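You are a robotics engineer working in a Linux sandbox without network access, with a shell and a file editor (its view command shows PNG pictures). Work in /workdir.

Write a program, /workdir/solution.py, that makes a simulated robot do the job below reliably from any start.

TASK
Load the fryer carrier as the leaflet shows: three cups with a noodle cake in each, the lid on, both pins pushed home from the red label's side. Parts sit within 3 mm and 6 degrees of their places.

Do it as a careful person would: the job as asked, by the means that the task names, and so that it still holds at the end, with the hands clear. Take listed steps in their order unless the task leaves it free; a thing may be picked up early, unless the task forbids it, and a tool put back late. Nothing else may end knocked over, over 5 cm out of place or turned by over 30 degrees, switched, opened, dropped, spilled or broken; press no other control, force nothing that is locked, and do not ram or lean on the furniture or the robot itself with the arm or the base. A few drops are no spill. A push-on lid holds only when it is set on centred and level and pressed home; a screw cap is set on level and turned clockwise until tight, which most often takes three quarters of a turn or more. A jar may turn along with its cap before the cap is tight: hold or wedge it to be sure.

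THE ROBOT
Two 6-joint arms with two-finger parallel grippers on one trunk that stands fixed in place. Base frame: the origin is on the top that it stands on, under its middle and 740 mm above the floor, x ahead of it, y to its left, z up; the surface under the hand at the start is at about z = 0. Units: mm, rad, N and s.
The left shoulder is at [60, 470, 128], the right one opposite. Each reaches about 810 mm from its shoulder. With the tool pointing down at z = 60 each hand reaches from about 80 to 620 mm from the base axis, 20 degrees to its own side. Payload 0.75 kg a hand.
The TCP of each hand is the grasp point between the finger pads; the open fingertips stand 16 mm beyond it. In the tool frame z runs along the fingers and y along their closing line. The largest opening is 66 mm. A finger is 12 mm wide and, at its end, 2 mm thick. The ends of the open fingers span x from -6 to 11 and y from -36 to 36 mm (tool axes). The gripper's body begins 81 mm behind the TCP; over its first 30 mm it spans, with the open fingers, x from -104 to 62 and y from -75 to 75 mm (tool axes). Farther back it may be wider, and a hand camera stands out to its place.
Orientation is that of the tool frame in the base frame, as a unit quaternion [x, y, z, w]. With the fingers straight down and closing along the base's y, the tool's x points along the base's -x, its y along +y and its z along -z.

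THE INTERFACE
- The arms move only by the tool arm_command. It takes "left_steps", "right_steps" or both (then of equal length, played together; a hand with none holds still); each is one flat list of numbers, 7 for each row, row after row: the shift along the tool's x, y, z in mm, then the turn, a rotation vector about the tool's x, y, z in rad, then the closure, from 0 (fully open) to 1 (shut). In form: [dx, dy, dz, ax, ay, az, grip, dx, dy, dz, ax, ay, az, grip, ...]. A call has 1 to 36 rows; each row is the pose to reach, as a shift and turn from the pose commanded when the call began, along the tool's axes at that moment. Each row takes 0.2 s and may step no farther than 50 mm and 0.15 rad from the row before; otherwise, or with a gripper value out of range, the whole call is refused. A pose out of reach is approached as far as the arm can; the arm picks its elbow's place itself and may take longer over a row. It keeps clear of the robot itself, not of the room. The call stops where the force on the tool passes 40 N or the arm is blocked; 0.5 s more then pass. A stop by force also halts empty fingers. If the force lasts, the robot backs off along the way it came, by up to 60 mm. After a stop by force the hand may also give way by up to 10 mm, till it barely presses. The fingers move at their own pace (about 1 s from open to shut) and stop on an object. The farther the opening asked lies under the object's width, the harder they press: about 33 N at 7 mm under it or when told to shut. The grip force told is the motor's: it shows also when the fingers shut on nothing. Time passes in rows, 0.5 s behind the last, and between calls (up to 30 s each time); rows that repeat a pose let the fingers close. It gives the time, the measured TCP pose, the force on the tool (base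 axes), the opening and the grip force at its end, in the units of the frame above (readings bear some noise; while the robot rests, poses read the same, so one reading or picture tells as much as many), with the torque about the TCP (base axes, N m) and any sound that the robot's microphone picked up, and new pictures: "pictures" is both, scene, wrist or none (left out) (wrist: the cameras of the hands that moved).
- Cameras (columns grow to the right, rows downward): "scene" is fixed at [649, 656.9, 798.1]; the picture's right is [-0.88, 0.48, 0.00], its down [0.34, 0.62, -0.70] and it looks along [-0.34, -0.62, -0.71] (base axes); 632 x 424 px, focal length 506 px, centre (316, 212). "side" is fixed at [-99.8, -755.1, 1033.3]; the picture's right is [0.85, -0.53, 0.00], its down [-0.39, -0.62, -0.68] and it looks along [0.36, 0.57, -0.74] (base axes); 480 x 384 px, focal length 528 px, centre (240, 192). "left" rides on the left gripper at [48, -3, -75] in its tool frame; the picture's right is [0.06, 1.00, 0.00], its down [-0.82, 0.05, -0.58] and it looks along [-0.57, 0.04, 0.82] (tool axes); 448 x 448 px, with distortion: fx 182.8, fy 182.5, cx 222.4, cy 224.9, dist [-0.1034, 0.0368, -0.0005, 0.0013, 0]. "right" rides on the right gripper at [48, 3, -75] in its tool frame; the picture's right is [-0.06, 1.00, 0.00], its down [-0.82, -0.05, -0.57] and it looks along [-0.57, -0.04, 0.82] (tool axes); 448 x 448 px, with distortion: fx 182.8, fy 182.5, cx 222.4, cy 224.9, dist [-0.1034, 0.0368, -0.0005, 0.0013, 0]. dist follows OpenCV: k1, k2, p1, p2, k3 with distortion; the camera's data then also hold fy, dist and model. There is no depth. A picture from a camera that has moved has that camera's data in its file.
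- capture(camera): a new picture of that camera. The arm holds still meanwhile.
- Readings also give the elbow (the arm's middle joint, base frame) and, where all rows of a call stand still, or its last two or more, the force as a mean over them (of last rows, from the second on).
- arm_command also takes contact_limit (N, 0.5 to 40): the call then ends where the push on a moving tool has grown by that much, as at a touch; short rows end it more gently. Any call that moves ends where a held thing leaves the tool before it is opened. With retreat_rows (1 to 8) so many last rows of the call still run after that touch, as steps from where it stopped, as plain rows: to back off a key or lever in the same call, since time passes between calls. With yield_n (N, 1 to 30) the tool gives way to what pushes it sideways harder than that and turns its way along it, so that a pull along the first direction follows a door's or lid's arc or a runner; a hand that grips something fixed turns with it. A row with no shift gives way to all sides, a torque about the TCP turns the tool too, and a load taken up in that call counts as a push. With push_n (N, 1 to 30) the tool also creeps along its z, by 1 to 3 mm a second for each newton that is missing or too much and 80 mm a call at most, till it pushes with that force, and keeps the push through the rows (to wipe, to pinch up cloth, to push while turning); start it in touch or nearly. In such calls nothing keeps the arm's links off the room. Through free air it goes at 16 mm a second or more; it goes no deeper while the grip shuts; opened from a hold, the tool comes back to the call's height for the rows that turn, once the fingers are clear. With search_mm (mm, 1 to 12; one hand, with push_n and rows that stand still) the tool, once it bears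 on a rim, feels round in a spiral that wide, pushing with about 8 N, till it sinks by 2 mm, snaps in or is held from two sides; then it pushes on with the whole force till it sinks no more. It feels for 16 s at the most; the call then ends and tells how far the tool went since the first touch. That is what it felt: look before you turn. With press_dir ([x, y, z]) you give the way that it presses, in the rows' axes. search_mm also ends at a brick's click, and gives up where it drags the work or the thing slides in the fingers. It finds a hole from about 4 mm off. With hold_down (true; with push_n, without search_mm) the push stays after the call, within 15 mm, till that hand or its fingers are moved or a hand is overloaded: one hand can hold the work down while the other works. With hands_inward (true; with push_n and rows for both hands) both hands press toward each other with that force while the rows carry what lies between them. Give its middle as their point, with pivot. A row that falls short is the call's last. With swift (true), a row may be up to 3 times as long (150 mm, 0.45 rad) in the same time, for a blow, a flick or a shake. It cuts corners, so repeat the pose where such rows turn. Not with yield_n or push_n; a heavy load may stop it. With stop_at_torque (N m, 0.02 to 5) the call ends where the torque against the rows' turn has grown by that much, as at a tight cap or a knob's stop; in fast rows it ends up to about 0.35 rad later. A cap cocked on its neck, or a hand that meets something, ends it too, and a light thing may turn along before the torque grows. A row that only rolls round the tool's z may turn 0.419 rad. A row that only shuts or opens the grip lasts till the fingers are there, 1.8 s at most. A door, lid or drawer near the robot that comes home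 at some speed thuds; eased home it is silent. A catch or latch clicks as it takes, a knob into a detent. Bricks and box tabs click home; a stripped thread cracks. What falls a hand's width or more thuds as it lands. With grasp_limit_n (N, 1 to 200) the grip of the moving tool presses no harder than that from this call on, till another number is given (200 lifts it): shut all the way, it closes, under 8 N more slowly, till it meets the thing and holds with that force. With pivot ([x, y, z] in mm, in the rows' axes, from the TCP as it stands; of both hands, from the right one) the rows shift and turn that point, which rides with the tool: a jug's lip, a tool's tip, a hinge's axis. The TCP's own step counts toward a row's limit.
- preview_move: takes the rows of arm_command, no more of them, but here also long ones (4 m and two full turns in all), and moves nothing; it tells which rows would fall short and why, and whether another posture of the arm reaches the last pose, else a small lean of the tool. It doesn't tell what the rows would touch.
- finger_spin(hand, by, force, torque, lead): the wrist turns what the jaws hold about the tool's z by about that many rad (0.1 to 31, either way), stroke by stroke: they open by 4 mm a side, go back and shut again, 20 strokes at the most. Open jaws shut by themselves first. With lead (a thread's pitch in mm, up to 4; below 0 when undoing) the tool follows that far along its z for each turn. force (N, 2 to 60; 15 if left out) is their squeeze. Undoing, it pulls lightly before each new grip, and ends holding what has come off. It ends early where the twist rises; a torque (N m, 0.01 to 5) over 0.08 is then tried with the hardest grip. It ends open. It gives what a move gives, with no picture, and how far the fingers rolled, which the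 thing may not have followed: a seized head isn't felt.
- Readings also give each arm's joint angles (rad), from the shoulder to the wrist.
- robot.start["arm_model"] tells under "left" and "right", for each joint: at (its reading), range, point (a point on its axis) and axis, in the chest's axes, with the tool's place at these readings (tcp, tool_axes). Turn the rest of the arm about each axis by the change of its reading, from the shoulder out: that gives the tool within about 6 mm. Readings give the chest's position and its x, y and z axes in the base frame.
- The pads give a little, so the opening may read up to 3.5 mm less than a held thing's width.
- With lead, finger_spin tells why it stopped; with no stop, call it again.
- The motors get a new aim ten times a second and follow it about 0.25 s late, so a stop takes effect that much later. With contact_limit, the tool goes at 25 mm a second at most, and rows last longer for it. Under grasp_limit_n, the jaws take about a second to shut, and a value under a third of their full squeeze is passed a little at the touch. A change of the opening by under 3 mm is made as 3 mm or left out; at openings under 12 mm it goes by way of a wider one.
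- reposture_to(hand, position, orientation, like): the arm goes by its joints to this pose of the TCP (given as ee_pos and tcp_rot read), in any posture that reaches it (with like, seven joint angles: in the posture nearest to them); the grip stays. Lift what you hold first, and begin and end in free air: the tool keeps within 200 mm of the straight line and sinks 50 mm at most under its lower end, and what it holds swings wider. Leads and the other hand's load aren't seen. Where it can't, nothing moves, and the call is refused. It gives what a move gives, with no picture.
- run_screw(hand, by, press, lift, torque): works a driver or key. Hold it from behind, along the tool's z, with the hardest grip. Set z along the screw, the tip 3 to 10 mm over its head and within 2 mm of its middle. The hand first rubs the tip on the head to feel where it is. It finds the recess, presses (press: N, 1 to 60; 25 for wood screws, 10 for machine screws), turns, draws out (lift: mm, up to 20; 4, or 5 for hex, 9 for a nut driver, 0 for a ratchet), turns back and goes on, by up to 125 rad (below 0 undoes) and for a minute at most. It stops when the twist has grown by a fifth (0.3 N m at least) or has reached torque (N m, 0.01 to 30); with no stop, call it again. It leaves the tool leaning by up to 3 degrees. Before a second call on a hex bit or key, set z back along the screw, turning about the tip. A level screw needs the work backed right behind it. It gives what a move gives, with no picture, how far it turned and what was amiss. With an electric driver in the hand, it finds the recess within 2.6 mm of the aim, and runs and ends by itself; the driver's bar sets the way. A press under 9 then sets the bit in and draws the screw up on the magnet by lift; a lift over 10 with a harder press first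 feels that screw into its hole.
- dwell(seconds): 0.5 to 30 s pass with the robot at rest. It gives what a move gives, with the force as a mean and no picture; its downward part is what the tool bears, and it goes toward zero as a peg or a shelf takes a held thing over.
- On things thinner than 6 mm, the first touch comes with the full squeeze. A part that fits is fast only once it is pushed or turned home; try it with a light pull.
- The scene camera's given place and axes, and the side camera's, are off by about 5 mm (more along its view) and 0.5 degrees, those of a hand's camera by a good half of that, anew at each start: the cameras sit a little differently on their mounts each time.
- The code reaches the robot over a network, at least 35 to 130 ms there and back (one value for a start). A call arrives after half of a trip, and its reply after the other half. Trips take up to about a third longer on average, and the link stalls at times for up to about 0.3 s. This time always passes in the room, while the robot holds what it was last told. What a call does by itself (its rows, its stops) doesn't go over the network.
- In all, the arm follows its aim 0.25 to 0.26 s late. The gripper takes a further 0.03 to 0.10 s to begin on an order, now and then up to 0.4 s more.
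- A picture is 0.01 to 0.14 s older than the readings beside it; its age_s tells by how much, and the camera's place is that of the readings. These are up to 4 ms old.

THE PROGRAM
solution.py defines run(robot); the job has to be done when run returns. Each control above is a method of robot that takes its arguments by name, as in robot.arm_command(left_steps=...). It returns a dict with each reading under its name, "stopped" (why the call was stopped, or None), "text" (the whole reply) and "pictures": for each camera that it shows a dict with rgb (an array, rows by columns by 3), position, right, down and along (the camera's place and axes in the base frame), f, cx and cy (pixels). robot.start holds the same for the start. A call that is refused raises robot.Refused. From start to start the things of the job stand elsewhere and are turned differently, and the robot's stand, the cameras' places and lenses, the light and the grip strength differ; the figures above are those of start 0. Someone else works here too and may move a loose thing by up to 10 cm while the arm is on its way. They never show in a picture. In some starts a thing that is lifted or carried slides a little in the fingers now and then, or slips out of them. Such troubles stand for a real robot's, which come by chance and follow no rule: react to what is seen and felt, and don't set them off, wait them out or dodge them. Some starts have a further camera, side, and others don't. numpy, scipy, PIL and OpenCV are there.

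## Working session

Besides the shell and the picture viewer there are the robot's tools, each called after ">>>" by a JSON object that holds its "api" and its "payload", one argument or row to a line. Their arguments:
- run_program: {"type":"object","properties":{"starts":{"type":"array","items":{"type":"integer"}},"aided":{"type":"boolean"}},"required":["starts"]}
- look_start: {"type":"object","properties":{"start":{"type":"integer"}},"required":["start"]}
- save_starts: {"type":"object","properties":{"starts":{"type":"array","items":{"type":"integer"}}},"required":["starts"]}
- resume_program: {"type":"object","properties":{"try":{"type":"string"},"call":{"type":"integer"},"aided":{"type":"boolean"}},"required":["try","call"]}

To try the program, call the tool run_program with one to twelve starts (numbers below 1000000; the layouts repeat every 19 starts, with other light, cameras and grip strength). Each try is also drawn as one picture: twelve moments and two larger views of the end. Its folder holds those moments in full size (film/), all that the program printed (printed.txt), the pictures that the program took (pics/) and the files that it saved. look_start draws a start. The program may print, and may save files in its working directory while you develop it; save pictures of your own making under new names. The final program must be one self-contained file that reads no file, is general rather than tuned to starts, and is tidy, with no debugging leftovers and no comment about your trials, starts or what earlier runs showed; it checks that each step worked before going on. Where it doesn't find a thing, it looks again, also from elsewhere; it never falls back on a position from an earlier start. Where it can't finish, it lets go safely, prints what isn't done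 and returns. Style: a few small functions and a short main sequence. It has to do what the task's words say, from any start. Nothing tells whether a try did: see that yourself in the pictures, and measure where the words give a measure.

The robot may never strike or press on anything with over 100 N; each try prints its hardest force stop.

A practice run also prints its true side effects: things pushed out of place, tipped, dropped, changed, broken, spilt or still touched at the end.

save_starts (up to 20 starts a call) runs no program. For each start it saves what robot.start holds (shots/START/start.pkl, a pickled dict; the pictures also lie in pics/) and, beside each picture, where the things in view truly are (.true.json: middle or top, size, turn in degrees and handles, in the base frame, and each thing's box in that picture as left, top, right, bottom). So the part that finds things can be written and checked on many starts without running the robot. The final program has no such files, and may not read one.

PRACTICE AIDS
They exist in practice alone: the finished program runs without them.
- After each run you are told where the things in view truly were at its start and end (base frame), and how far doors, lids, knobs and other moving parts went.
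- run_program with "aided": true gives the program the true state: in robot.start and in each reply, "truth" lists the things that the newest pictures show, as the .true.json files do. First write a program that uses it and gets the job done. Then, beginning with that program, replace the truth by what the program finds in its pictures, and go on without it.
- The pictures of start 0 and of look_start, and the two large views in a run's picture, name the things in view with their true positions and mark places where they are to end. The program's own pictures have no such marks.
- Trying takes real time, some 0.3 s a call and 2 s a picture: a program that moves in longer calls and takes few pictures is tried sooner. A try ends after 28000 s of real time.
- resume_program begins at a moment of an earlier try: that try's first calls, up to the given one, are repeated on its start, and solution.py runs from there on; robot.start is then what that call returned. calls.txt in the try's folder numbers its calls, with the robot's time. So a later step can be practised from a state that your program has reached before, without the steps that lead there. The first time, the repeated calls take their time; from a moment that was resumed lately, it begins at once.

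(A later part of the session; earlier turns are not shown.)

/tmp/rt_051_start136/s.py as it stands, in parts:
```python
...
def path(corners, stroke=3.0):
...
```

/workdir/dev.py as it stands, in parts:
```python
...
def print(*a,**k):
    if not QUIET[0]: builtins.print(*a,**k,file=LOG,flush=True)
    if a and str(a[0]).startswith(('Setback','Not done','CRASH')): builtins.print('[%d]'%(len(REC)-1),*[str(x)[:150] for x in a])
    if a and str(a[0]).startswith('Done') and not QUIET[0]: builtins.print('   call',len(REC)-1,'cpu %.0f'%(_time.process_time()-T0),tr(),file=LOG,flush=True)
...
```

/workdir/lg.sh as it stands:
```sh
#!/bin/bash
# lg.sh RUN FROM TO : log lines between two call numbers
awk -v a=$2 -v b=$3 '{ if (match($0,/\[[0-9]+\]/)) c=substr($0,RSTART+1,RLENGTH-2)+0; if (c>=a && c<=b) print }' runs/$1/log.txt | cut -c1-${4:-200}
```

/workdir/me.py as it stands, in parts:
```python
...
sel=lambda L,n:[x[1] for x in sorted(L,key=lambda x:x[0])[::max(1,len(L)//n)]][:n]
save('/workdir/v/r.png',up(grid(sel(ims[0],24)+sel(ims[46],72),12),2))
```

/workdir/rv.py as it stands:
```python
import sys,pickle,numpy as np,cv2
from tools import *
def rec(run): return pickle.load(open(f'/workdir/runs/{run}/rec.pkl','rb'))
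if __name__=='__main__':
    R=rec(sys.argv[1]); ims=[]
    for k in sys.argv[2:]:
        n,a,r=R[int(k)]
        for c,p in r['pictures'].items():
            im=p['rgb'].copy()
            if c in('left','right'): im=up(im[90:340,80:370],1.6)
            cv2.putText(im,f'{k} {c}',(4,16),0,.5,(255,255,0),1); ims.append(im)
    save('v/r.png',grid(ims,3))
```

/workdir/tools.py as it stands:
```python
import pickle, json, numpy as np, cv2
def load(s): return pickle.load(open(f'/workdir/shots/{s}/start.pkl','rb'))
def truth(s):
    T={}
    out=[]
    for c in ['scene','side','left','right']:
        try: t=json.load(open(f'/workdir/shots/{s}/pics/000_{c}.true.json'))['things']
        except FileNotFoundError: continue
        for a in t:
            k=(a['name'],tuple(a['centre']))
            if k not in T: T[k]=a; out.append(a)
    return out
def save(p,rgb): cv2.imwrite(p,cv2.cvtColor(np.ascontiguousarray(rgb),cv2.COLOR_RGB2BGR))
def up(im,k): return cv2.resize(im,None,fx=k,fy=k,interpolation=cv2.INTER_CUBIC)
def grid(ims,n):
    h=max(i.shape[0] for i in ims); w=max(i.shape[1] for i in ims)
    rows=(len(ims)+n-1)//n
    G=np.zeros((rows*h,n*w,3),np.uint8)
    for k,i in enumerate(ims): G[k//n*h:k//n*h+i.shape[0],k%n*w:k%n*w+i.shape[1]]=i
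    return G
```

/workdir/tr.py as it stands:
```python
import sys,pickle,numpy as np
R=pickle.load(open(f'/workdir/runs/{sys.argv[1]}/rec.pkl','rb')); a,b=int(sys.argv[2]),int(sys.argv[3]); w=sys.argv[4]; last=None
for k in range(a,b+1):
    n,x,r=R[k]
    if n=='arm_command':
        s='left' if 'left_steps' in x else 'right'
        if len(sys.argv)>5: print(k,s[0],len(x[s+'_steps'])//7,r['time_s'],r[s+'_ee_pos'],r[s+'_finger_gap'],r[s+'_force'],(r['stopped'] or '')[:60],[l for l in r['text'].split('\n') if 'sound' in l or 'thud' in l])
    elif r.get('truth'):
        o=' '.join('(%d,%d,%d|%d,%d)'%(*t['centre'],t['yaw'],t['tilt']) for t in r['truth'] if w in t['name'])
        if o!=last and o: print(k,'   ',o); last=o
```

```bash
cd /workdir && cat src/p2_view.py
```

```text
# ---------------------------------------------------------------- pictures

GOOD = 0.5


def given_pose(picture):
    pose = np.eye(4)
    pose[:3] = np.array([picture[key] for key in ("right", "down", "along", "position")]).T
    return twist(step_of(pose))


def white_balance(picture):
    """Gains that turn the table, the greenest of what a camera sees on its plane, into a set grey."""
    view = View(picture)
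    points = carry(inv(view.given), [(x, y, 0) for x in range(100, 550, 10) for y in range(-450, 450, 10)])
    cells = view.cells(points[view.shows(points)])
    greenness = -view.lab()[cells][:, 1]
    return 165 / np.median(picture["rgb"][cells][greenness >= np.percentile(greenness, 60)], axis=0)


def score_of(support, lengths, slopes):
    """The share of an outline that lies on edges; less where hardly any edge stops it from sliding some way."""
    share = support @ lengths / lengths.sum()
    held, whole = (slopes.T * lengths * support) @ slopes, (slopes.T * lengths) @ slopes
    slack = 0.002 * np.trace(whole) * np.eye(3)
    return min(share, np.linalg.eigvals(inv(whole + slack) @ (held + share * slack)).real.min() + 0.27)


class View:
    """One picture, and fits of outlines to its edges. Poses here are in the camera's frame."""

    def __init__(self, picture, arm=None, gains=1.0, hands=()):
        self.picture, self.arm, self.hands, self.given = picture, arm, hands, given_pose(picture)
        self.size = np.array(picture["rgb"].shape[1::-1])
        self.gains = gains / max(np.max(gains), 1)
        self.joints = arm.joints if arm else None
        self.masked = self.finger_mask() if arm else np.zeros(self.size[::-1], bool)

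    def camera(self, state=None):
        return self.arm.tool(self.joints, state) @ self.arm.mount(state) if self.arm else self.given

    def project(self, points):
        lens = self.picture
        depth = np.maximum(points[..., 2], 1)
        x, y = points[..., 0] / depth, points[..., 1] / depth
        k1, k2, p1, p2 = (float(k) for k in lens.get("dist", np.zeros(5))[:4])
        r = np.minimum(x * x + y * y, 6)
        bulge = 1 + k1 * r + k2 * r * r
        u = lens["f"] * (x * bulge + 2 * p1 * x * y + p2 * (r + 2 * x * x)) + lens["cx"]
        v = lens.get("fy", lens["f"]) * (y * bulge + 2 * p2 * x * y + p1 * (r + 2 * y * y)) + lens["cy"]
        return np.stack([u, v], -1)

    def cells(self, points):
        """Rows and columns of the points' pixels; what is outside lands on the border."""
        pixel = np.clip(self.project(points) + 0.5, 0, self.size - 1).astype(int)
        return pixel[..., 1], pixel[..., 0]

    def shows(self, points):
        pixel = self.project(points)
        inside = (points[..., 2] > 15) & (pixel > 3).all(-1) & (pixel < self.size - 4).all(-1)
        return inside & ~self.masked[self.cells(points)]

    def finger_mask(self):
        mask = np.zeros(self.size[::-1], np.uint8)
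        mask[340:] = 1
        ridge, tip, heel, root = FINGER
        blade = [tip, heel, root, (10, 40, -65), 1.4 * ridge - 0.4 * tip, tip]
        knuckle = [root, (26, 7, -42), (26, 30, -42), (28, 33, -52), (25, 50, -65), root]
        for corners, side in itertools.product((blade, knuckle), (-1, 1)):
            points = (path(corners)[:, :3] + (0, self.arm.gap / 2, 0)) * (1, side, 1)
            pixels = self.project(carry(inv(self.arm.mount()), points))
            cv2.fillPoly(mask, [np.clip(pixels, -2000, 2000).astype(np.int32)], 1)
        return cv2.dilate(mask, np.ones((9, 9), np.uint8)) > 0

    def lab(self, gains=1.0):
        return cv2.cvtColor(np.float32(self.picture["rgb"] / 255 * gains), cv2.COLOR_RGB2Lab)

    def colour(self, name):
        """From 0 to 1: how yellow, as noodles and brass are, or how red each pixel is."""
        light, a, b = cv2.split(cv2.GaussianBlur(self.lab(self.gains), (0, 0), 0.7))
        strength = b - 0.6 * abs(a - 4) if name == "yellow" else 0.5 * (a - abs(b - 0.5 * a)) - 4
        return np.clip((strength / (light + 25) - 0.025) / 0.17, 0, 1)

    @functools.lru_cache(4)
    def gradients(self, layer):
        if layer == "yellow":
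            solid = cv2.morphologyEx(self.colour(layer), cv2.MORPH_CLOSE, np.ones((5, 5), np.uint8))
            image = cv2.GaussianBlur(cv2.merge([solid * 30] * 3), (0, 0), 2)
        else:
            image = cv2.GaussianBlur(self.lab() * np.float32([1, 2, 1.2]), (0, 0), 0.6)
        return [cv2.Sobel(image, cv2.CV_32F, k, 1 - k, scale=1 / 8) for k in (1, 0)]

    @functools.lru_cache(2)
    def edges(self, layer):
        """For each pixel and each of 12 directions: how much an edge runs through it."""
        gx, gy = self.gradients(layer)
        xx, xy, yy = (cv2.GaussianBlur(g.sum(2), (0, 0), 0.7) for g in (gx * gx, gx * gy, gy * gy))
        angle, size = np.arctan2(2 * xy, xx - yy) / 2, np.sqrt(np.hypot(xx - yy, 2 * xy))
        v, u = np.indices(size.shape, np.float32)
        beside = [cv2.remap(size, u + s * np.cos(angle), v + s * np.sin(angle), cv2.INTER_LINEAR) for s in (-1, 1)]
        edge = (size >= np.maximum(*beside)) * (size > 0.7) * ~self.masked * size ** 2 / (size ** 2 + 4)
        away = angle[..., None] - np.arange(12, dtype=np.float32) * np.pi / 12
        return edge[..., None] * np.exp(5 * np.cos(2 * away) - 5)

    @functools.lru_cache(4)
    def edge_map(self, layer, blur):
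        """The same for edges that run nearby, beyond mere clutter."""
        near = np.tanh(cv2.GaussianBlur(self.edges(layer), (0, 0), blur) * 3 * blur)
        near -= 0.7 * near.mean(2, keepdims=True) + 0.1
        near[self.masked] = near[[0, -1]] = near[:, [0, -1]] = 0
        return near

    def strokes(self, pose, outline):
        """The strokes in the picture: points, pixels, normals, lengths, and how a step moves them."""
        points = carry(pose, outline[:, :3])
        pixels = self.project(points)
        along = (self.project(points + 0.05 * outline[:, 3:] @ pose[:3, :3].T) - pixels) / 0.05
        lengths = norm(along, axis=1) + 1e-9
        normals = np.c_[-along[:, 1], along[:, 0]] / lengths[:, None]
        slope = np.stack([((self.project(points + 0.05 * e) - pixels) * normals).sum(1) / 0.05
                          for e in np.eye(3)], 1)
        return points, pixels, normals, np.minimum(lengths, 6), np.c_[slope, np.cross(points, slope)]

    def edges_across(self, layer, pixels, normals, span):
        """Offsets and strengths of the edges that each normal crosses."""
        offsets = np.arange(-span, span + 0.1, 0.5)
        across = 0
        for aside in (-1.2, 0, 1.2):
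            at = (pixels + aside * normals[:, ::-1] * (1, -1))[:, None] + offsets[:, None] * normals[:, None]
            gx, gy = (cv2.remap(g, at.astype(np.float32), None, cv2.INTER_CUBIC) for g in self.gradients(layer))
            across = across + (gx * normals[:, None, :1] + gy * normals[:, None, 1:]) / 3
        size = norm(across, axis=2)
        a, b, c = size[:, :-2], size[:, 1:-1], size[:, 2:]
        peak = (b > a) & (b >= c) & (b > 0.6)
        return offsets[1:-1] + peak * (a - c) / np.minimum(a - 2 * b + c, -1e-6) / 4, peak * b ** 2 / (b ** 2 + 4)

    def rough_poses(self, outline, layer, guess, cov):
        """The best few poses of a random search around the guess."""
        outline = outline[self.shows(carry(guess, outline[:, :3]))]
        if len(outline) < 10:
            return []
        points, _, normals, _, slopes = self.strokes(guess, outline[::1 + len(outline) // 220])
        direction = np.round(np.arctan2(normals[:, 1], normals[:, 0]) / np.pi * 12).astype(int) % 12
        motion, prior = slopes.T @ slopes / len(slopes), inv(cov)

        def merit(steps, blur):
            turned = points @ Rotation.from_rotvec(steps[:, 3:]).as_matrix().transpose(0, 2, 1)
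            cells = self.cells((turned + steps[:, None, :3]).astype(np.float32))
            return self.edge_map(layer, blur)[(*cells, direction)].mean(1) - 0.004 * (steps @ prior * steps).sum(1)

        steps, seeds = RANDOM.multivariate_normal(np.zeros(6), cov, 3000), [np.zeros(6)]
        for step in steps[np.argsort(-merit(steps, 4))[:300]]:
            if len(seeds) < 12 and all((step - seed) @ motion @ (step - seed) > 9 for seed in seeds):
                seeds.append(step)
        seeds = np.array(seeds)
        for blur in (4, 4, 2.5, 2.5, 2.5, 1.5, 1.5, 1.5):
            scatter = np.linalg.cholesky(inv(motion * 8 / blur ** 2 + 4 * prior))
            trials = seeds[:, None] + RANDOM.normal(size=(len(seeds), 50, 6)) @ scatter.T
            trials[:, 0] = seeds
            merits = merit(trials.reshape(-1, 6), blur).reshape(len(seeds), -1)
            seeds = trials[np.arange(len(seeds)), merits.argmax(1)]
        return [twist(seeds[k]) @ guess for k in np.argsort(-merits.max(1))[:3]]

    def polish(self, outline_at, layer, pose, guess, cov):
        fit, prior = Fit(guess), inv(cov)
        ragged = 2.2 * self.picture["f"] / norm(guess[:3, 3]) if layer == "yellow" else 0
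        for blur in np.hypot((2, 1.4, 1, 0.8, 0.8), ragged):
            outline = outline_at(pose)
            outline = outline[self.shows(carry(pose, outline[:, :3]))]
            if len(outline) < 10:
                return Fit(guess)
            _, pixels, normals, lengths, slopes = self.strokes(pose, outline)
            offsets, strengths = self.edges_across(layer, pixels, normals, int(3 * blur + 2))
            step, so_far = np.zeros(6), step_of(pose @ inv(guess))
            for _ in range(6):
                pull = strengths * np.exp(-0.5 * ((offsets - (slopes @ step)[:, None]) / blur) ** 2)
                total = pull.sum(1) + 1e-9
                support = total / (total + 0.25)
                weighed = slopes.T * support * lengths / (20 * blur ** 2)
                fit.information, evidence = weighed @ slopes, weighed @ ((pull * offsets).sum(1) / total)
                step = np.linalg.solve(4 * fit.information + prior, 4 * evidence - prior @ so_far)
            pose = twist(step) @ pose
        so_far = step_of(pose @ inv(guess))
        fit.pose, fit.evidence = pose, evidence - fit.information @ step
        fit.length, fit.score = lengths.sum(), score_of(support, lengths, slopes[:, :3])
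        fit.merit = fit.score - 0.004 * so_far @ prior @ so_far
        return fit

    def fit(self, outline_at, layer, guess, cov):
        """Fit an outline, given as a function of the pose, near a guess of known covariance."""
        starts = [guess] + self.rough_poses(outline_at(guess), layer, guess, cov)
        return max((self.polish(outline_at, layer, pose, guess, cov) for pose in starts), key=lambda f: f.merit)


class Fit:
    """A fitted pose, the share of the outline that lies on edges, and what the edges tell of the pose."""

    def __init__(self, pose):
        self.pose, self.score, self.merit, self.length = pose, 0.0, -1.0, 0.0
        self.information, self.evidence = np.zeros((6, 6)), np.zeros(6)

    def __bool__(self):
        return bool(self.score > GOOD and self.length > 35)
```

```bash
cd /workdir && ./lg.sh 052_start145 378 1300 150 | grep -v "settle\|load\|  fit\|TIP" | head -90; python3 tr.py 052_start145 385 400 pin v
```

```text
  yellow 2 1.00
Done: pin 1
   call 379 cpu 101 rier(357,67,43|-87,0) cup(286,-6,31|-164,0) cake(283,60,30|-77,0) cup(283,62,31|-113,0) cake(277,130,30|-129,0) cup(278,131,31|176
  pin_effort [0. 0. 0.] 10.8
PICK [379] pin left cost 9.2 [149.7 258.7  20.6] pitch 0.05 [ 1.1 -0.2  2.5  0.   0.8 -0.2]
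  lower [389] True 2 [ 0.1  1.1 -0.7] [ 0.3 -0.2  0.3] [2.4, 0.8, 5.8]
  fingers [390] left 0 17.6 24.1
   [394] ['heard: thud', 'stopped in row 8 (left hand): the held thing left the tool; the commanded pose is now the measured one']
Setback: the left arm stopped in row 8 (left hand): the held thing left the tool; the commanded pose is now the measured one
CONFIRM [437] pin False  [ 316. -116.] [149.2 260.4] -74  tilt 0.0
CONFIRM [437] pin False  [  60. -612.] [149.2 260.4] -74  tilt 0.0
CONFIRM [437] pin True  [116. 360.] [117.9 365.8] 178 err 16.0 -150 tilt 0.0
   [444] ["left hand out of reach, approached as far as the arm can: row 10 (row 10: the arm would meet the robot's body; short by 10.0 mm and 0.087 r
CONFIRM [447] pin True  [117.9 365.8] [120.1 366.7] 180 err 17.3 -148 tilt 0.0
CONFIRM [447] pin False  [752. 160.] [120.1 366.7] 180  tilt 0.0
CONFIRM [483] pin False  [304. -96.] [120.1 366.7] 180  tilt 0.0
CONFIRM [483] pin True  [116. 360.] [117.9 364.7] 177 err 16.7 -151 tilt 0.0
   [490] ["left hand out of reach, approached as far as the arm can: row 10 (row 10: the arm would meet the robot's body; short by 4.0 mm and 0.035 ra
CONFIRM [493] pin True  [117.9 364.7] [120.2 366.2] 179 err 17.6 -149 tilt 0.0
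CONFIRM [493] pin False  [  68. -604.] [120.2 366.2] 179  tilt 0.0
CONFIRM [493] pin False  [ 316. -120.] [120.2 366.2] 179  tilt 0.0
  pin_effort [0. 0. 0.] 11.0
Setback: no pin is found
CONFIRM [543] pin False  [  64. -608.] [120.3 366.2] 179  tilt 0.0
CONFIRM [543] pin True  [124. 376.] [126.6 373.7] 56 err 21.2 88 tilt 0.0
   [551] ["left hand out of reach, approached as far as the arm can: row 10 (row 10: the arm would meet the robot's body; short by 11.0 mm and 0.087 r
CONFIRM [554] pin False  [126.6 373.7] [126.6 373.7] 56  tilt 0.0
CONFIRM [554] pin False  [ 296. -100.] [126.6 373.7] 56  tilt 0.0
CONFIRM [554] pin True  [116. 348.] [107.2 366.6] -180 err 9.6 -148 tilt 0.0
   [562] ["left hand out of reach, approached as far as the arm can: row 10 (row 10: the arm would meet the robot's body; short by 13.0 mm and 0.122 r
CONFIRM [565] pin False  [107.2 366.6] [107.2 366.6] -180  tilt 0.0
CONFIRM [601] pin True  [ 300. -100.] [281.5 -72.1] -3 err 25.4 -6 tilt 0.0
CONFIRM [612] pin False  [281.5 -72.1] [281.5 -72.1] -3  tilt 0.0
CONFIRM [612] pin True  [128. 376.] [121.5 377.4] 46 err 15.9 78 tilt 0.0
   [620] ["left hand out of reach, approached as far as the arm can: row 10 (row 10: the arm would meet the robot's body; short by 15.0 mm and 0.14 ra
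CONFIRM [623] pin False  [121.5 377.4] [121.5 377.4] 46  tilt 0.0
CONFIRM [623] pin False  [  84. -588.] [121.5 377.4] 46  tilt 0.0
CONFIRM [623] pin False  [ 316. -120.] [121.5 377.4] 46  tilt 0.0
  yellow 2 0.00
  pin_effort [0. 0. 0.] 11.2
Setback: no pin is found
CONFIRM [637] pin True  [ 736. -556.] [ 738.2 -556.6] -104 err 690.5 -107 tilt 0.0
CONFIRM [648] pin False  [ 738.2 -556.6] [ 738.2 -556.6] -104  tilt 0.0
CONFIRM [685] pin True  [ 312. -104.] [288.8 -71.3] -9 err 29.2 -12 tilt 0.0
CONFIRM [696] pin False  [288.8 -71.3] [288.8 -71.3] -9  tilt 0.0
CONFIRM [696] pin False  [  68. -604.] [288.8 -71.3] -9  tilt 0.0
CONFIRM [696] pin True  [ 324. -128.] [ 319.  -167.3] -9 err 127.6 -12 tilt 0.0
CONFIRM [706] pin False  [ 319.  -167.3] [ 319.  -167.3] -9  tilt 0.0
CONFIRM [706] pin False  [ 284. -100.] [ 319.  -167.3] -9  tilt 0.0
CONFIRM [743] pin True  [ 308. -104.] [287.9 -75.4] 1 err 31.7 -2 tilt 0.0
CONFIRM [754] pin False  [287.9 -75.4] [287.9 -75.4] 1  tilt 0.0
CONFIRM [754] pin False  [  60. -612.] [287.9 -75.4] 1  tilt 0.0
CONFIRM [754] pin False  [ 320. -128.] [287.9 -75.4] 1  tilt 0.0
CONFIRM [754] pin True  [120. 364.] [118.5 367.3] -177 err 15.5 -145 tilt 0.0
   [762] ["left hand out of reach, approached as far as the arm can: row 10 (row 10: the arm can't take that pose from this posture; short by 13.0 mm 
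CONFIRM [765] pin True  [118.5 367.3] [120.2 366.4] 179 err 17.5 -149 tilt 0.0
  pin_effort [0. 0. 0.] 11.2
Setback: no pin is found
CONFIRM [779] pin True  [ 740. -356.] [ 739.1 -358. ] 95 err 562.1 92 tilt 0.0
CONFIRM [788] pin False  [ 739.1 -358. ] [ 739.1 -358. ] 95  tilt 0.0
CONFIRM [826] pin False  [  64. -608.] [ 739.1 -358. ] 95  tilt 0.0
CONFIRM [826] pin False  [  76. -584.] [ 739.1 -358. ] 95  tilt 0.0
CONFIRM [826] pin False  [  32. -616.] [ 739.1 -358. ] 95  tilt 0.0
CONFIRM [826] pin True  [120. 360.] [118.8 368. ] -175 err 15.4 -143 tilt 0.0
   [834] ["left hand out of reach, approached as far as the arm can: row 10 (row 10: the arm would meet the robot's body; short by 8.0 mm and 0.07 rad
CONFIRM [837] pin True  [118.8 368. ] [121.6 366.3] 179 err 18.7 -149 tilt 0.0
CONFIRM [873] pin True  [116. 368.] [116.9 367.7] -178 err 14.0 -146 tilt 0.0
   [880] ["left hand out of reach, approached as far as the arm can: row 10 (row 10: the arm would meet the robot's body; short by 12.0 mm and 0.105 r
CONFIRM [883] pin True  [116.9 367.7] [121.1 366.4] 179 err 18.3 -149 tilt 0.0
CONFIRM [883] pin True  [292. -96.] [281.1 -70.7] -0 err 24.1 -3 tilt 0.0
CONFIRM [895] pin False  [281.1 -70.7] [281.1 -70.7] -0  tilt 0.0
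CONFIRM [895] pin False  [  16. -616.] [281.1 -70.7] -0  tilt 0.0
CONFIRM [895] pin False  [ 448. -596.] [281.1 -70.7] -0  tilt 0.0
  pin_effort [0. 0. 0.] 11.3
Setback: no pin is found
CONFIRM [946] pin True  [116. 356.] [118.7 363.3] 175 err 18.3 -153 tilt 0.0
   [953] ["left hand out of reach, approached as far as the arm can: row 10 (row 10: the arm would meet the robot's body; short by 11.0 mm and 0.087 r
CONFIRM [956] pin False  [118.7 363.3] [118.7 363.3] 175  tilt 0.0
CONFIRM [956] pin False  [288. -96.] [118.7 363.3] 175  tilt 0.0
CONFIRM [956] pin False  [304. -76.] [118.7 363.3] 175  tilt 0.0
CONFIRM [956] pin True  [240. -84.] [258.5 -70. ] -2 err 22.7 -5 tilt 0.0
CONFIRM [968] pin False  [258.5 -70. ] [258.5 -70. ] -2  tilt 0.0
CONFIRM [1005] pin False  [ 280. -108.] [258.5 -70. ] -2  tilt 0.0
CONFIRM [1005] pin True  [116. 356.] [108.  363.8] 176 err 12.5 -152 tilt 0.0
   [1013] ["left hand out of reach, approached as far as the arm can: row 10 (row 10: the arm would meet the robot's body; short by 7.0 mm and 0.052 r
CONFIRM [1016] pin False  [108.  363.8] [108.  363.8] 176  tilt 0.0
CONFIRM [1016] pin False  [ 104. -596.] [108.  363.8] 176  tilt 0.0
CONFIRM [1016] pin True  [128. 380.] [121.1 375.4] 48 err 15.5 80 tilt 0.0
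   [1024] ["left hand out of reach, approached as far as the arm can: row 10 (row 10: the arm would meet the robot's body; short by 10.0 mm and 0.087 
Setback: the left arm stopped in row 10 (left hand): the arm was blocked (arm near the robot's body); the commanded pose is now the measured one
385 l 7 705.9 [146.4, 263.6, 59.7] 31.1 [-0.4, -0.7, 6.4]  []
386     (151,244,9|-164,0) (286,-49,67|-87,0)
387 l 3 707.3 [148.4, 264.9, 46.1] 31.1 [-1.3, -0.8, 6.7]  []
388 l 5 708.9 [149.3, 264.8, 28.0] 31.1 [-0.7, 0.9, 6.1]  []
389 l 3 710.1 [148.1, 265.2, 20.1] 31.1 [2.4, 0.8, 5.8]  []
390 l 4 711.7 [148.1, 265.2, 20.0] 17.6 [0.3, -0.7, 6.9]  []
391     (151,244,9|-163,0) (286,-49,67|-87,0)
392 l 7 714.0 [148.0, 263.0, 61.1] 17.6 [-1.1, -1.4, -9.9]  []
393 l 5 715.5 [146.7, 262.9, 155.2] 17.6 [2.6, -1.9, -7.5]  []
394 l 22 718.2 [207.9, 295.8, 186.9] 0.0 [-0.6, -0.9, 0.1] stopped in row 8 (left hand): the held thing left the tool;  ['heard: thud']
395     (120,367,29|-122,90) (286,-49,67|-87,0)
396 l 4 719.9 [208.0, 295.8, 186.9] 15.1 [-0.4, 0.9, -0.8]  []
397 l 3 721.1 [208.3, 295.1, 204.2] 15.1 [1.8, -2.4, -6.2]  []
398 l 4 723.1 [208.2, 295.2, 204.6] 66.1 [3.2, -3.1, -5.6]  []
399 r 4 725.1 [312.1, -466.2, 225.2] 66.1 [0.3, 0.1, -0.3]  []
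```

```bash
cd /workdir && cat > fv.py <<'E'
# fv.py RUN:k ... full pictures
import sys
from rv import *
ims=[]; C={}
for a in sys.argv[1:]:
    if ':' in a: run,a=a.split(':')
    R=C.setdefault(run,None) or rec(run); C[run]=R
    for c,p in (R[int(a)][2].get('pictures') or {}).items():
        im=cv2.resize(p['rgb'],(448,448)).copy(); cv2.putText(im,f'{a} {c}',(4,16),0,.5,(255,255,0),1); ims.append(im)
save('/workdir/v/r.png',grid(ims,3))
E
python3 - <<'E'
import sys; sys.path.insert(0,'/workdir')
from rv import *
R=rec('052_start145')
print([(k,list(r[2].get('pictures') or [])[0]) for k,r in enumerate(R) if 392<k<420 or 1010<k<1032 if r[2].get('pictures')])
E
python3 fv.py 052_start148:328 052_start145:395 408 410 1023 1030
```

```text
[(395, 'left'), (400, 'left'), (401, 'right'), (403, 'left'), (405, 'left'), (407, 'left'), (409, 'left'), (411, 'left'), (413, 'left'), (415, 'left'), (417, 'left'), (1012, 'left'), (1014, 'left'), (1016, 'left'), (1018, 'left'), (1020, 'left'), (1023, 'left'), (1026, 'left'), (1027, 'right'), (1030, 'left')]
```

View /workdir/v/r.png

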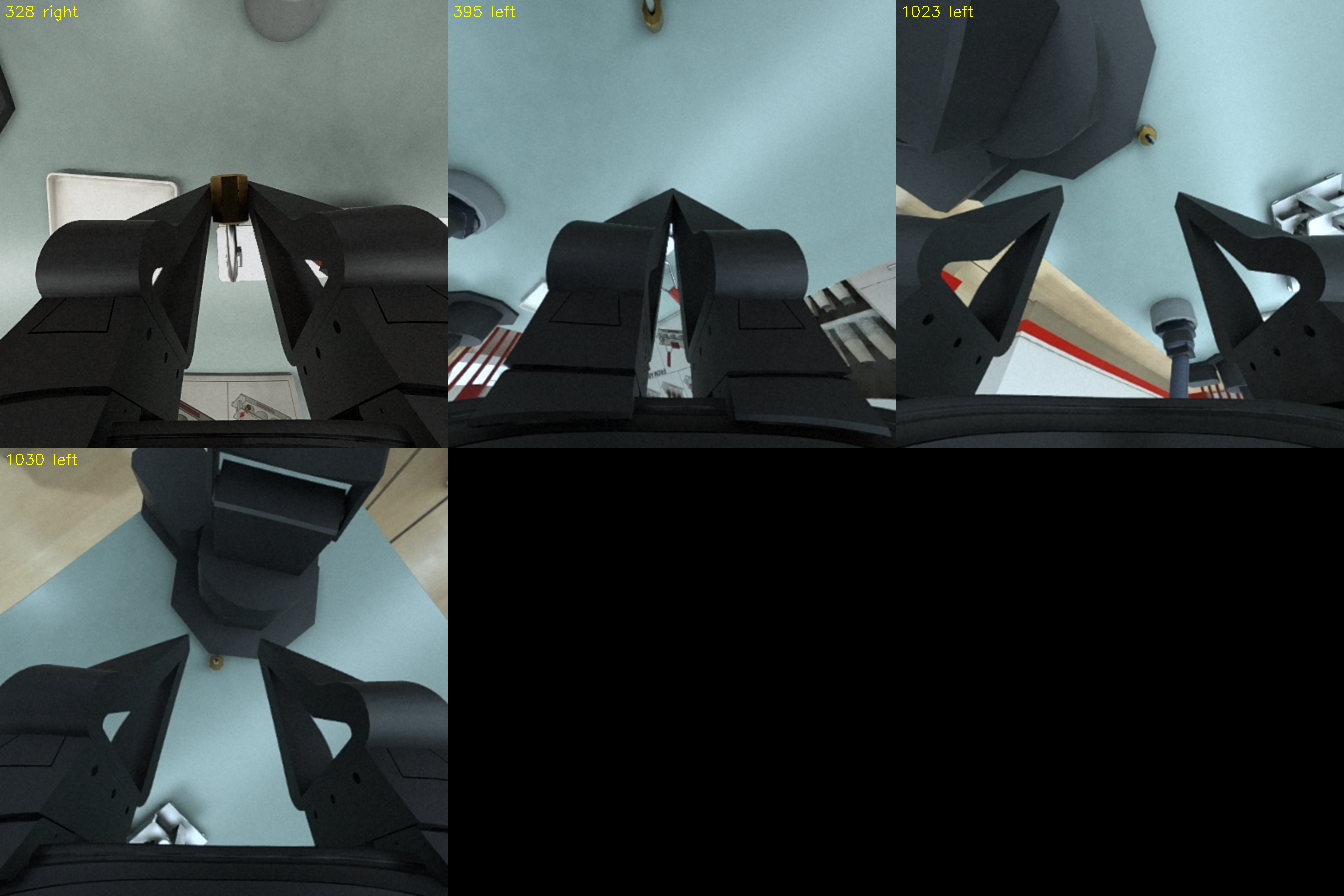

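```bash
cd /workdir && python3 br.py '052*'; ./lg.sh 052_start147 400 660 150 | grep "TIP\|feed\|across\|PICK\|Setb\|Done" | awk '/TIP/{ if ($3=="settle") {last=$0; next} if (last!="") print last; last=""} {print}' | cut -c1-110 | head -120
```

```text
052_start145 left brace y -21 post -107 dist 91 turn 0 shift 0 [('0', '24.7')]
052_start146 left brace y -20 post -125 dist 92 turn 0 shift 0 [('0', '20.6')]
052_start146 right brace y -20 post 110 dist 132 turn 0 shift 0 [('0', '23.7')]
052_start147 left brace y -17 post -115 dist 95 turn 0 shift 0 [('0', '23.9')]
052_start147 right brace y 16 post 117 dist 96 turn -1 shift 2 [('0', '-0.4'), ('2', '-0.3'), ('-2', '0.7'), ('4', '12.0'), ('1', '0.9'), ('-4', '11.9')]
052_start147 right brace y 18 post 118 dist 94 turn -2 shift 4 [('0', '26.9')]
052_start150 left brace y -20 post -110 dist 92 turn 0 shift 1 [('0', '22.9')]
052_start150 right brace y 16 post 113 dist 96 turn 0 shift 0 [('0', '18.8')]
052_start151 left brace y -15 post -124 dist 97 turn 0 shift 0 [('0', '18.7')]
052_start151 right brace y 16 post 120 dist 96 turn 0 shift 0 [('0', '21.2')]
052_start154 right brace y 8 post -109 dist 120 turn 1 shift 1 [('0', '19.4')]
052_start154 left brace y 15 post 108 dist 97 turn 0 shift 0 [('0', '26.6')]
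052_start158 left brace y -84 post -107 dist 28 turn 0 shift 0 [('0', '20.9')]
052_start158 left brace y 9 post 119 dist 103 turn 0 shift 0 [('0', '21.4')]
  TIP [404] settle [-2.1 -0.6  0.6] [-0.3 -0.1] [1.  2.2 2.8]
  TIP [405] touch_ [0.7 0.2 0.3] [0.3 0. ] [ -6.6 -11.7  -1.9]
  TIP [406] feed_p [ 2.1  0.5 -0.9] [0.2 0.1] [ -7.1 -13.6  -3. ]
  TIP [407] feed_p [ 3.5  0.3 -0.6] [ 0.4 -0.2] [ -8.6 -14.3  -2. ]
  TIP [409] feed_p [ 5.2 -0.5 -0.5] [-0.3 -0.4] [ 4.3 14.4 -1.6]
  TIP [410] feed_p [ 5.8  0.  -0.4] [-0.1 -0.2] [-5.  -3.4 -7.5]
  TIP [412] feed_p [9.4 0.5 0.6] [-0.3  0.2] [-11.4 -15.7  -2.7]
  TIP [413] feed_p [12.9  0.3  0.2] [-0.1  0.2] [-12.1 -15.   -2.4]
  TIP [415] feed_p [14.3  0.2  0.3] [-0.3 -0.1] [-11.3 -14.1  -1.8]
  TIP [416] feed_p [16.9  0.2 -0. ] [-0.2  0. ] [-9.5 -6.5  2.4]
  TIP [418] feed_p [20.9  0.4 -0.3] [-0.2  0.1] [-11.7 -14.7   0.2]
  TIP [419] feed_p [23.9 -0.   0.2] [-0.1  0.2] [-11.2 -13.   -1.5]
  feed [420] 0 23.9
Done: pin 1
PICK [443] pin left cost 9.5 [152.8  -8.1  20.6] pitch 0.05 [ 1.3  0.6  1.4  0.1  1.2 -2.1]
  TIP [475] insert [-7.8 -0.7  0.1] [ 0.1 -0.1] [0.9 0.  3.5]
  across [477] z,slope 67.6 -0.4 -> 69.8 2.8 [(67.0, 1)]
  TIP [482] settle [-3.3 -0.7  0. ] [-0.1  0.2] [ 6.  -7.2 -4.3]
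  TIP [483] touch_ [-0.2  0.6  1.5] [ 0.4 -0.1] [-7.8  8.3 -2.1]
  TIP [486] settle [-2.6 -0.5 -0.2] [-0.2  0. ] [-0.4  0.1 -8. ]
  TIP [487] touch_ [-0.6 -1.7  0.4] [-0.2  0.1] [-4.4  4.9  2.5]
  TIP [493] settle [-2.4  1.1 -0.2] [ 0.  -0.1] [ 2.3 -4.9 -6.2]
  TIP [494] touch_ [-0.1  0.1  0.5] [-0.   0.1] [-10.4  10.7  -3.8]
  TIP [495] feed_p [-0.3 -0.8  0.1] [ 0.1 -0.4] [-14.3  10.4  -0.4]
  TIP [496] feed_p [ 0.2 -1.6  0. ] [-0.2 -0.6] [-13.2   7.9   1.7]
  TIP [498] feed_p [ 0.5 -1.5 -4.5] [-0.7 -3.3] [-6.3 -5.4  0.1]
  TIP [499] feed_p [ 3.6 -1.2 -4.1] [ 0.  -2.8] [-4.  -5.8 -2.4]
  feed [500] 0 -0.4
  across [504] z,slope 64.5 -2.2 -> 67.7 1.8 [(64.0, 2)]
  TIP [508] settle [-2.5 -0.3  2. ] [0.2 1.6] [-0.4  0.9 -8.4]
  TIP [509] touch_ [-0.3 -1.1  3.5] [-0.2  1.9] [-7.3  7.4  0. ]
  TIP [511] settle [-3.3 -0.4  1.6] [-0.1  1.9] [ 4.3 -4.1 -5.6]
  TIP [512] touch_ [-0.5 -1.3  2.7] [-0.1  2. ] [-8.8  6.8 -2.1]
  TIP [515] settle [-2.8 -0.4  2. ] [-0.1  1.8] [ 7.3 -8.9 -1. ]
  TIP [516] touch_ [-0.5  1.8  0.9] [0.4 1.7] [-2.8  1.1  2.6]
  TIP [518] settle [-2.8 -0.4  2. ] [-0.1  1.8] [ 3.  -2.1 -4.5]
  TIP [519] touch_ [-0.2 -1.3  2.8] [0.  1.9] [-7.3  5.7  2.6]
  TIP [520] feed_p [-0.3 -1.3  1.6] [-0.1  1.3] [-13.    7.6   0. ]
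  TIP [521] feed_p [-0.1 -2.   1.6] [0.1 1.4] [-15.2   9.   -0.1]
  TIP [523] feed_p [ 0.9 -1.8 -3.6] [-0.7 -2.5] [-16.5   7.6  -0.5]
  TIP [524] feed_p [ 3.7 -1.1 -4. ] [-0.9 -2.4] [-14.1   4.2   1.5]
  feed [525] 2 -0.3
  across [529] z,slope 64.7 -2.6 -> 69.2 2.6 [(65.0, 1)]
  TIP [535] settle [-2.9  0.4 -2.7] [0.1 0. ] [ 9.1 -9.  -3.9]
  TIP [536] touch_ [ 0.1 -0.9  0.3] [-0.3  0.1] [-8.   5.7  0.8]
  TIP [540] settle [-2.1  0.2 -1.4] [ 0.1 -0. ] [ 0.8  0.1 -6.9]
  TIP [541] touch_ [ 0.5 -0.2 -1.3] [0.2 0.4] [-7.8  5.9  2.6]
  TIP [542] feed_p [ 0.  -1.1 -3.2] [-0.2 -0.7] [-11.9   6.8  -0.1]
  TIP [543] feed_p [ 0.1 -1.7 -3.2] [-0.2 -0.8] [-9.8  2.3 -5.3]
  TIP [545] feed_p [  0.3  -1.8 -11. ] [-0.9 -5. ] [ -0.3 -11.    0.6]
  TIP [546] feed_p [ 0.5 -1.1 -9.9] [-0.8 -5.3] [-11.7  -0.3  -8.3]
  feed [547] -2 0.7
  across [551] z,slope 60.5 -5.3 -> 65.9 0.8 [(62.0, 2)]
  TIP [552] settle [-2.1 -0.9  4. ] [-0.2  3.7] [ 8.4 -9.4 -2. ]
  TIP [553] touch_ [ 1.6 -1.2  6.5] [0.  4.3] [-7.6  8.  -2.8]
  TIP [556] settle [-3.2 -0.3  3.7] [-0.1  3.7] [ 3.2 -3.9 -4.6]
  TIP [557] touch_ [ 1.3 -1.1  5.7] [0.  3.9] [-7.3  8.1  0.9]
  TIP [563] settle [-3.1 -0.3  4.2] [0.1 3.7] [-3.1  3.3 -4. ]
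  TIP [564] touch_ [1.2 0.3 5.1] [0.3 4. ] [-7.5  7.2  0. ]
  TIP [565] feed_p [ 2.5 -1.4  4.9] [-0.1  3.8] [-10.7   8.2  -0.8]
  TIP [566] feed_p [ 4.  -0.5  3.1] [-0.5  3.3] [-13.6   8.3   0.6]
  TIP [568] feed_p [ 4.8  0.4 -6.1] [ 0.6 -2.8] [-13.7   7.6   1.9]
  TIP [569] feed_p [ 7.5 -0.4 -5.2] [ 0.7 -2.5] [-9.3  3.3 -2.4]
  TIP [571] feed_p [10.6  0.1 -5.3] [ 0.4 -2.5] [-14.5   8.   -2. ]
  TIP [572] feed_p [10.3  0.4 -5.5] [ 0.3 -2.7] [-16.3   8.1  -0.1]
  TIP [574] feed_p [13.5  0.5 -4.9] [ 1.  -2.6] [-18.4   8.5   2.4]
  TIP [575] feed_p [15.2  0.3 -4.3] [ 1.1 -2.6] [-18.1   7.7   3.3]
  TIP [577] feed_p [14.7  0.9 -5. ] [ 0.8 -2.4] [-20.9  11.7   1.9]
  TIP [578] feed_p [16.8  0.6 -3.9] [ 0.4 -2.3] [-21.7   9.3   1.4]
  TIP [580] feed_p [14.4  0.3 -4.1] [ 0.9 -2.4] [-21.3  10.5   2.4]
  TIP [581] feed_p [17.7  0.4 -4.1] [ 0.4 -2.5] [-21.9   9.6   6.1]
  feed [582] 4 12.0
  across [586] z,slope 64.5 -2.0 -> 64.5 -2.0 [(66.0, 2)]
  TIP [589] settle [-2.7  0.1  1.3] [0.  0.9] [ 1.3 -2.2  1.9]
  TIP [590] touch_ [-0.7 -0.2  2.1] [0. 1.] [-8.   6.7 -1.4]
  TIP [592] settle [-2.3  0.2  0.6] [-0.5  1.1] [ 9.1 -6.9 -2.6]
  TIP [593] touch_ [-0.2 -1.1  0.6] [0.2 0.9] [-9.8  8.5 -1. ]
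  TIP [599] settle [-2.7  0.5  1.6] [0.1 1. ] [ 1.6 -1.   4. ]
  TIP [600] touch_ [0.6 0.2 1.3] [0.2 0.9] [-8.8  7.8  0.3]
  TIP [601] feed_p [ 0.8 -1.5  1.1] [-0.2  0.6] [-14.2   9.1  -0.9]
  TIP [602] feed_p [ 0.3 -1.6 -0.6] [-0.3  0.3] [-16.1   6.7   1.6]
  TIP [604] feed_p [ 1.1 -0.9  0.1] [0.9 0.4] [-11.7   1.3  -8.8]
  TIP [605] feed_p [ 2.2 -0.8  0.4] [0.7 0.7] [-10.1  -2.1  -6.2]
  TIP [607] feed_p [6.2 0.3 1.2] [0.9 1.3] [-18.5   5.6   0.4]
  TIP [608] feed_p [10.3  1.7  0.6] [1.2 1. ] [-18.    5.7   0. ]
  feed [609] 1 0.9
  across [613] z,slope 67.2 1.3 -> 67.2 1.3 [(69.0, 7)]
  TIP [615] settle [-1.9 -0.2 -4.1] [-0.1  0.1] [-8.2  6.2 -1.9]
  TIP [616] touch_ [ 0.4  0.2 -3.4] [-0.  -0.3] [-10.7   7.   -2.4]
  TIP [617] feed_p [ 2.1  0.1 -4.1] [-0.1 -0.1] [-8.8  5.4  0.9]
  TIP [618] feed_p [ 2.4 -0.1 -5. ] [-0.1 -0.1] [-14.5   6.6   0.1]
  TIP [620] feed_p [ 5.7 -0.3 -4.1] [0.2 0.1] [-15.2   7.3  -2.4]
  TIP [621] feed_p [ 7.  -0.1 -4.7] [-0.1 -0.1] [-15.7   6.6  -2.6]
  TIP [623] feed_p [10.1  0.3 -5. ] [ 0.4 -0.5] [-17.5   8.8  -2.6]
  TIP [624] feed_p [10.6 -0.1 -4.4] [ 0.4 -0.4] [-17.1   7.7   0.6]
  TIP [626] feed_p [13.4  0.2 -4.7] [ 0.3 -0.2] [-20.3   8.    1. ]
  TIP [627] feed_p [16.5  0.2 -3.4] [0.4 0.1] [-17.6   8.1   2.5]
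  TIP [629] feed_p [13.3 -0.  -3.8] [ 0.6 -0. ] [-22.8   7.4   0.1]
  TIP [630] feed_p [15.7 -0.6 -3.2] [-0.1  0.1] [-22.1   7.5   1.7]
  TIP [632] feed_p [14.6 -0.5 -2.4] [ 0.3 -0.2] [-21.1   6.8   3.3]
  TIP [633] feed_p [17.8 -0.3 -2.6] [ 0.1 -0. ] [-20.5   7.4   6.6]
  feed [634] -4 11.9
  across [638] z,slope 64.3 0.2 -> 64.3 0.2 [(66.0, 3)]
  TIP [641] settle [-2.6  1.   5.6] [0.  5.5] [-7.4  4.7 -1.4]
  TIP [642] touch_ [ 1.  -0.2  7.2] [0.1 5.6] [-9.8  5.2 -0.7]
  TIP [643] feed_p [ 2.8 -1.4  6.1] [-0.   5.2] [-13.5   5.6   0.9]
  TIP [644] feed_p [ 4.7 -2.1  5.8] [-0.3  5.4] [-14.    6.6   0.7]
  TIP [646] feed_p [10.5  2.7  6.6] [1.4 5.9] [-9.7  4.8  0.8]
  TIP [647] feed_p [13.9  2.5  6.9] [1.6 6. ] [-11.1   6.3   1.1]
  TIP [649] feed_p [18.5  0.7  5.9] [1.8 6.1] [-11.2   4.8   0.9]
  TIP [650] feed_p [21.1  1.   5.1] [1.9 5.5] [-13.5   5.    1.1]
Setback: the pin has turned in the fingers
```

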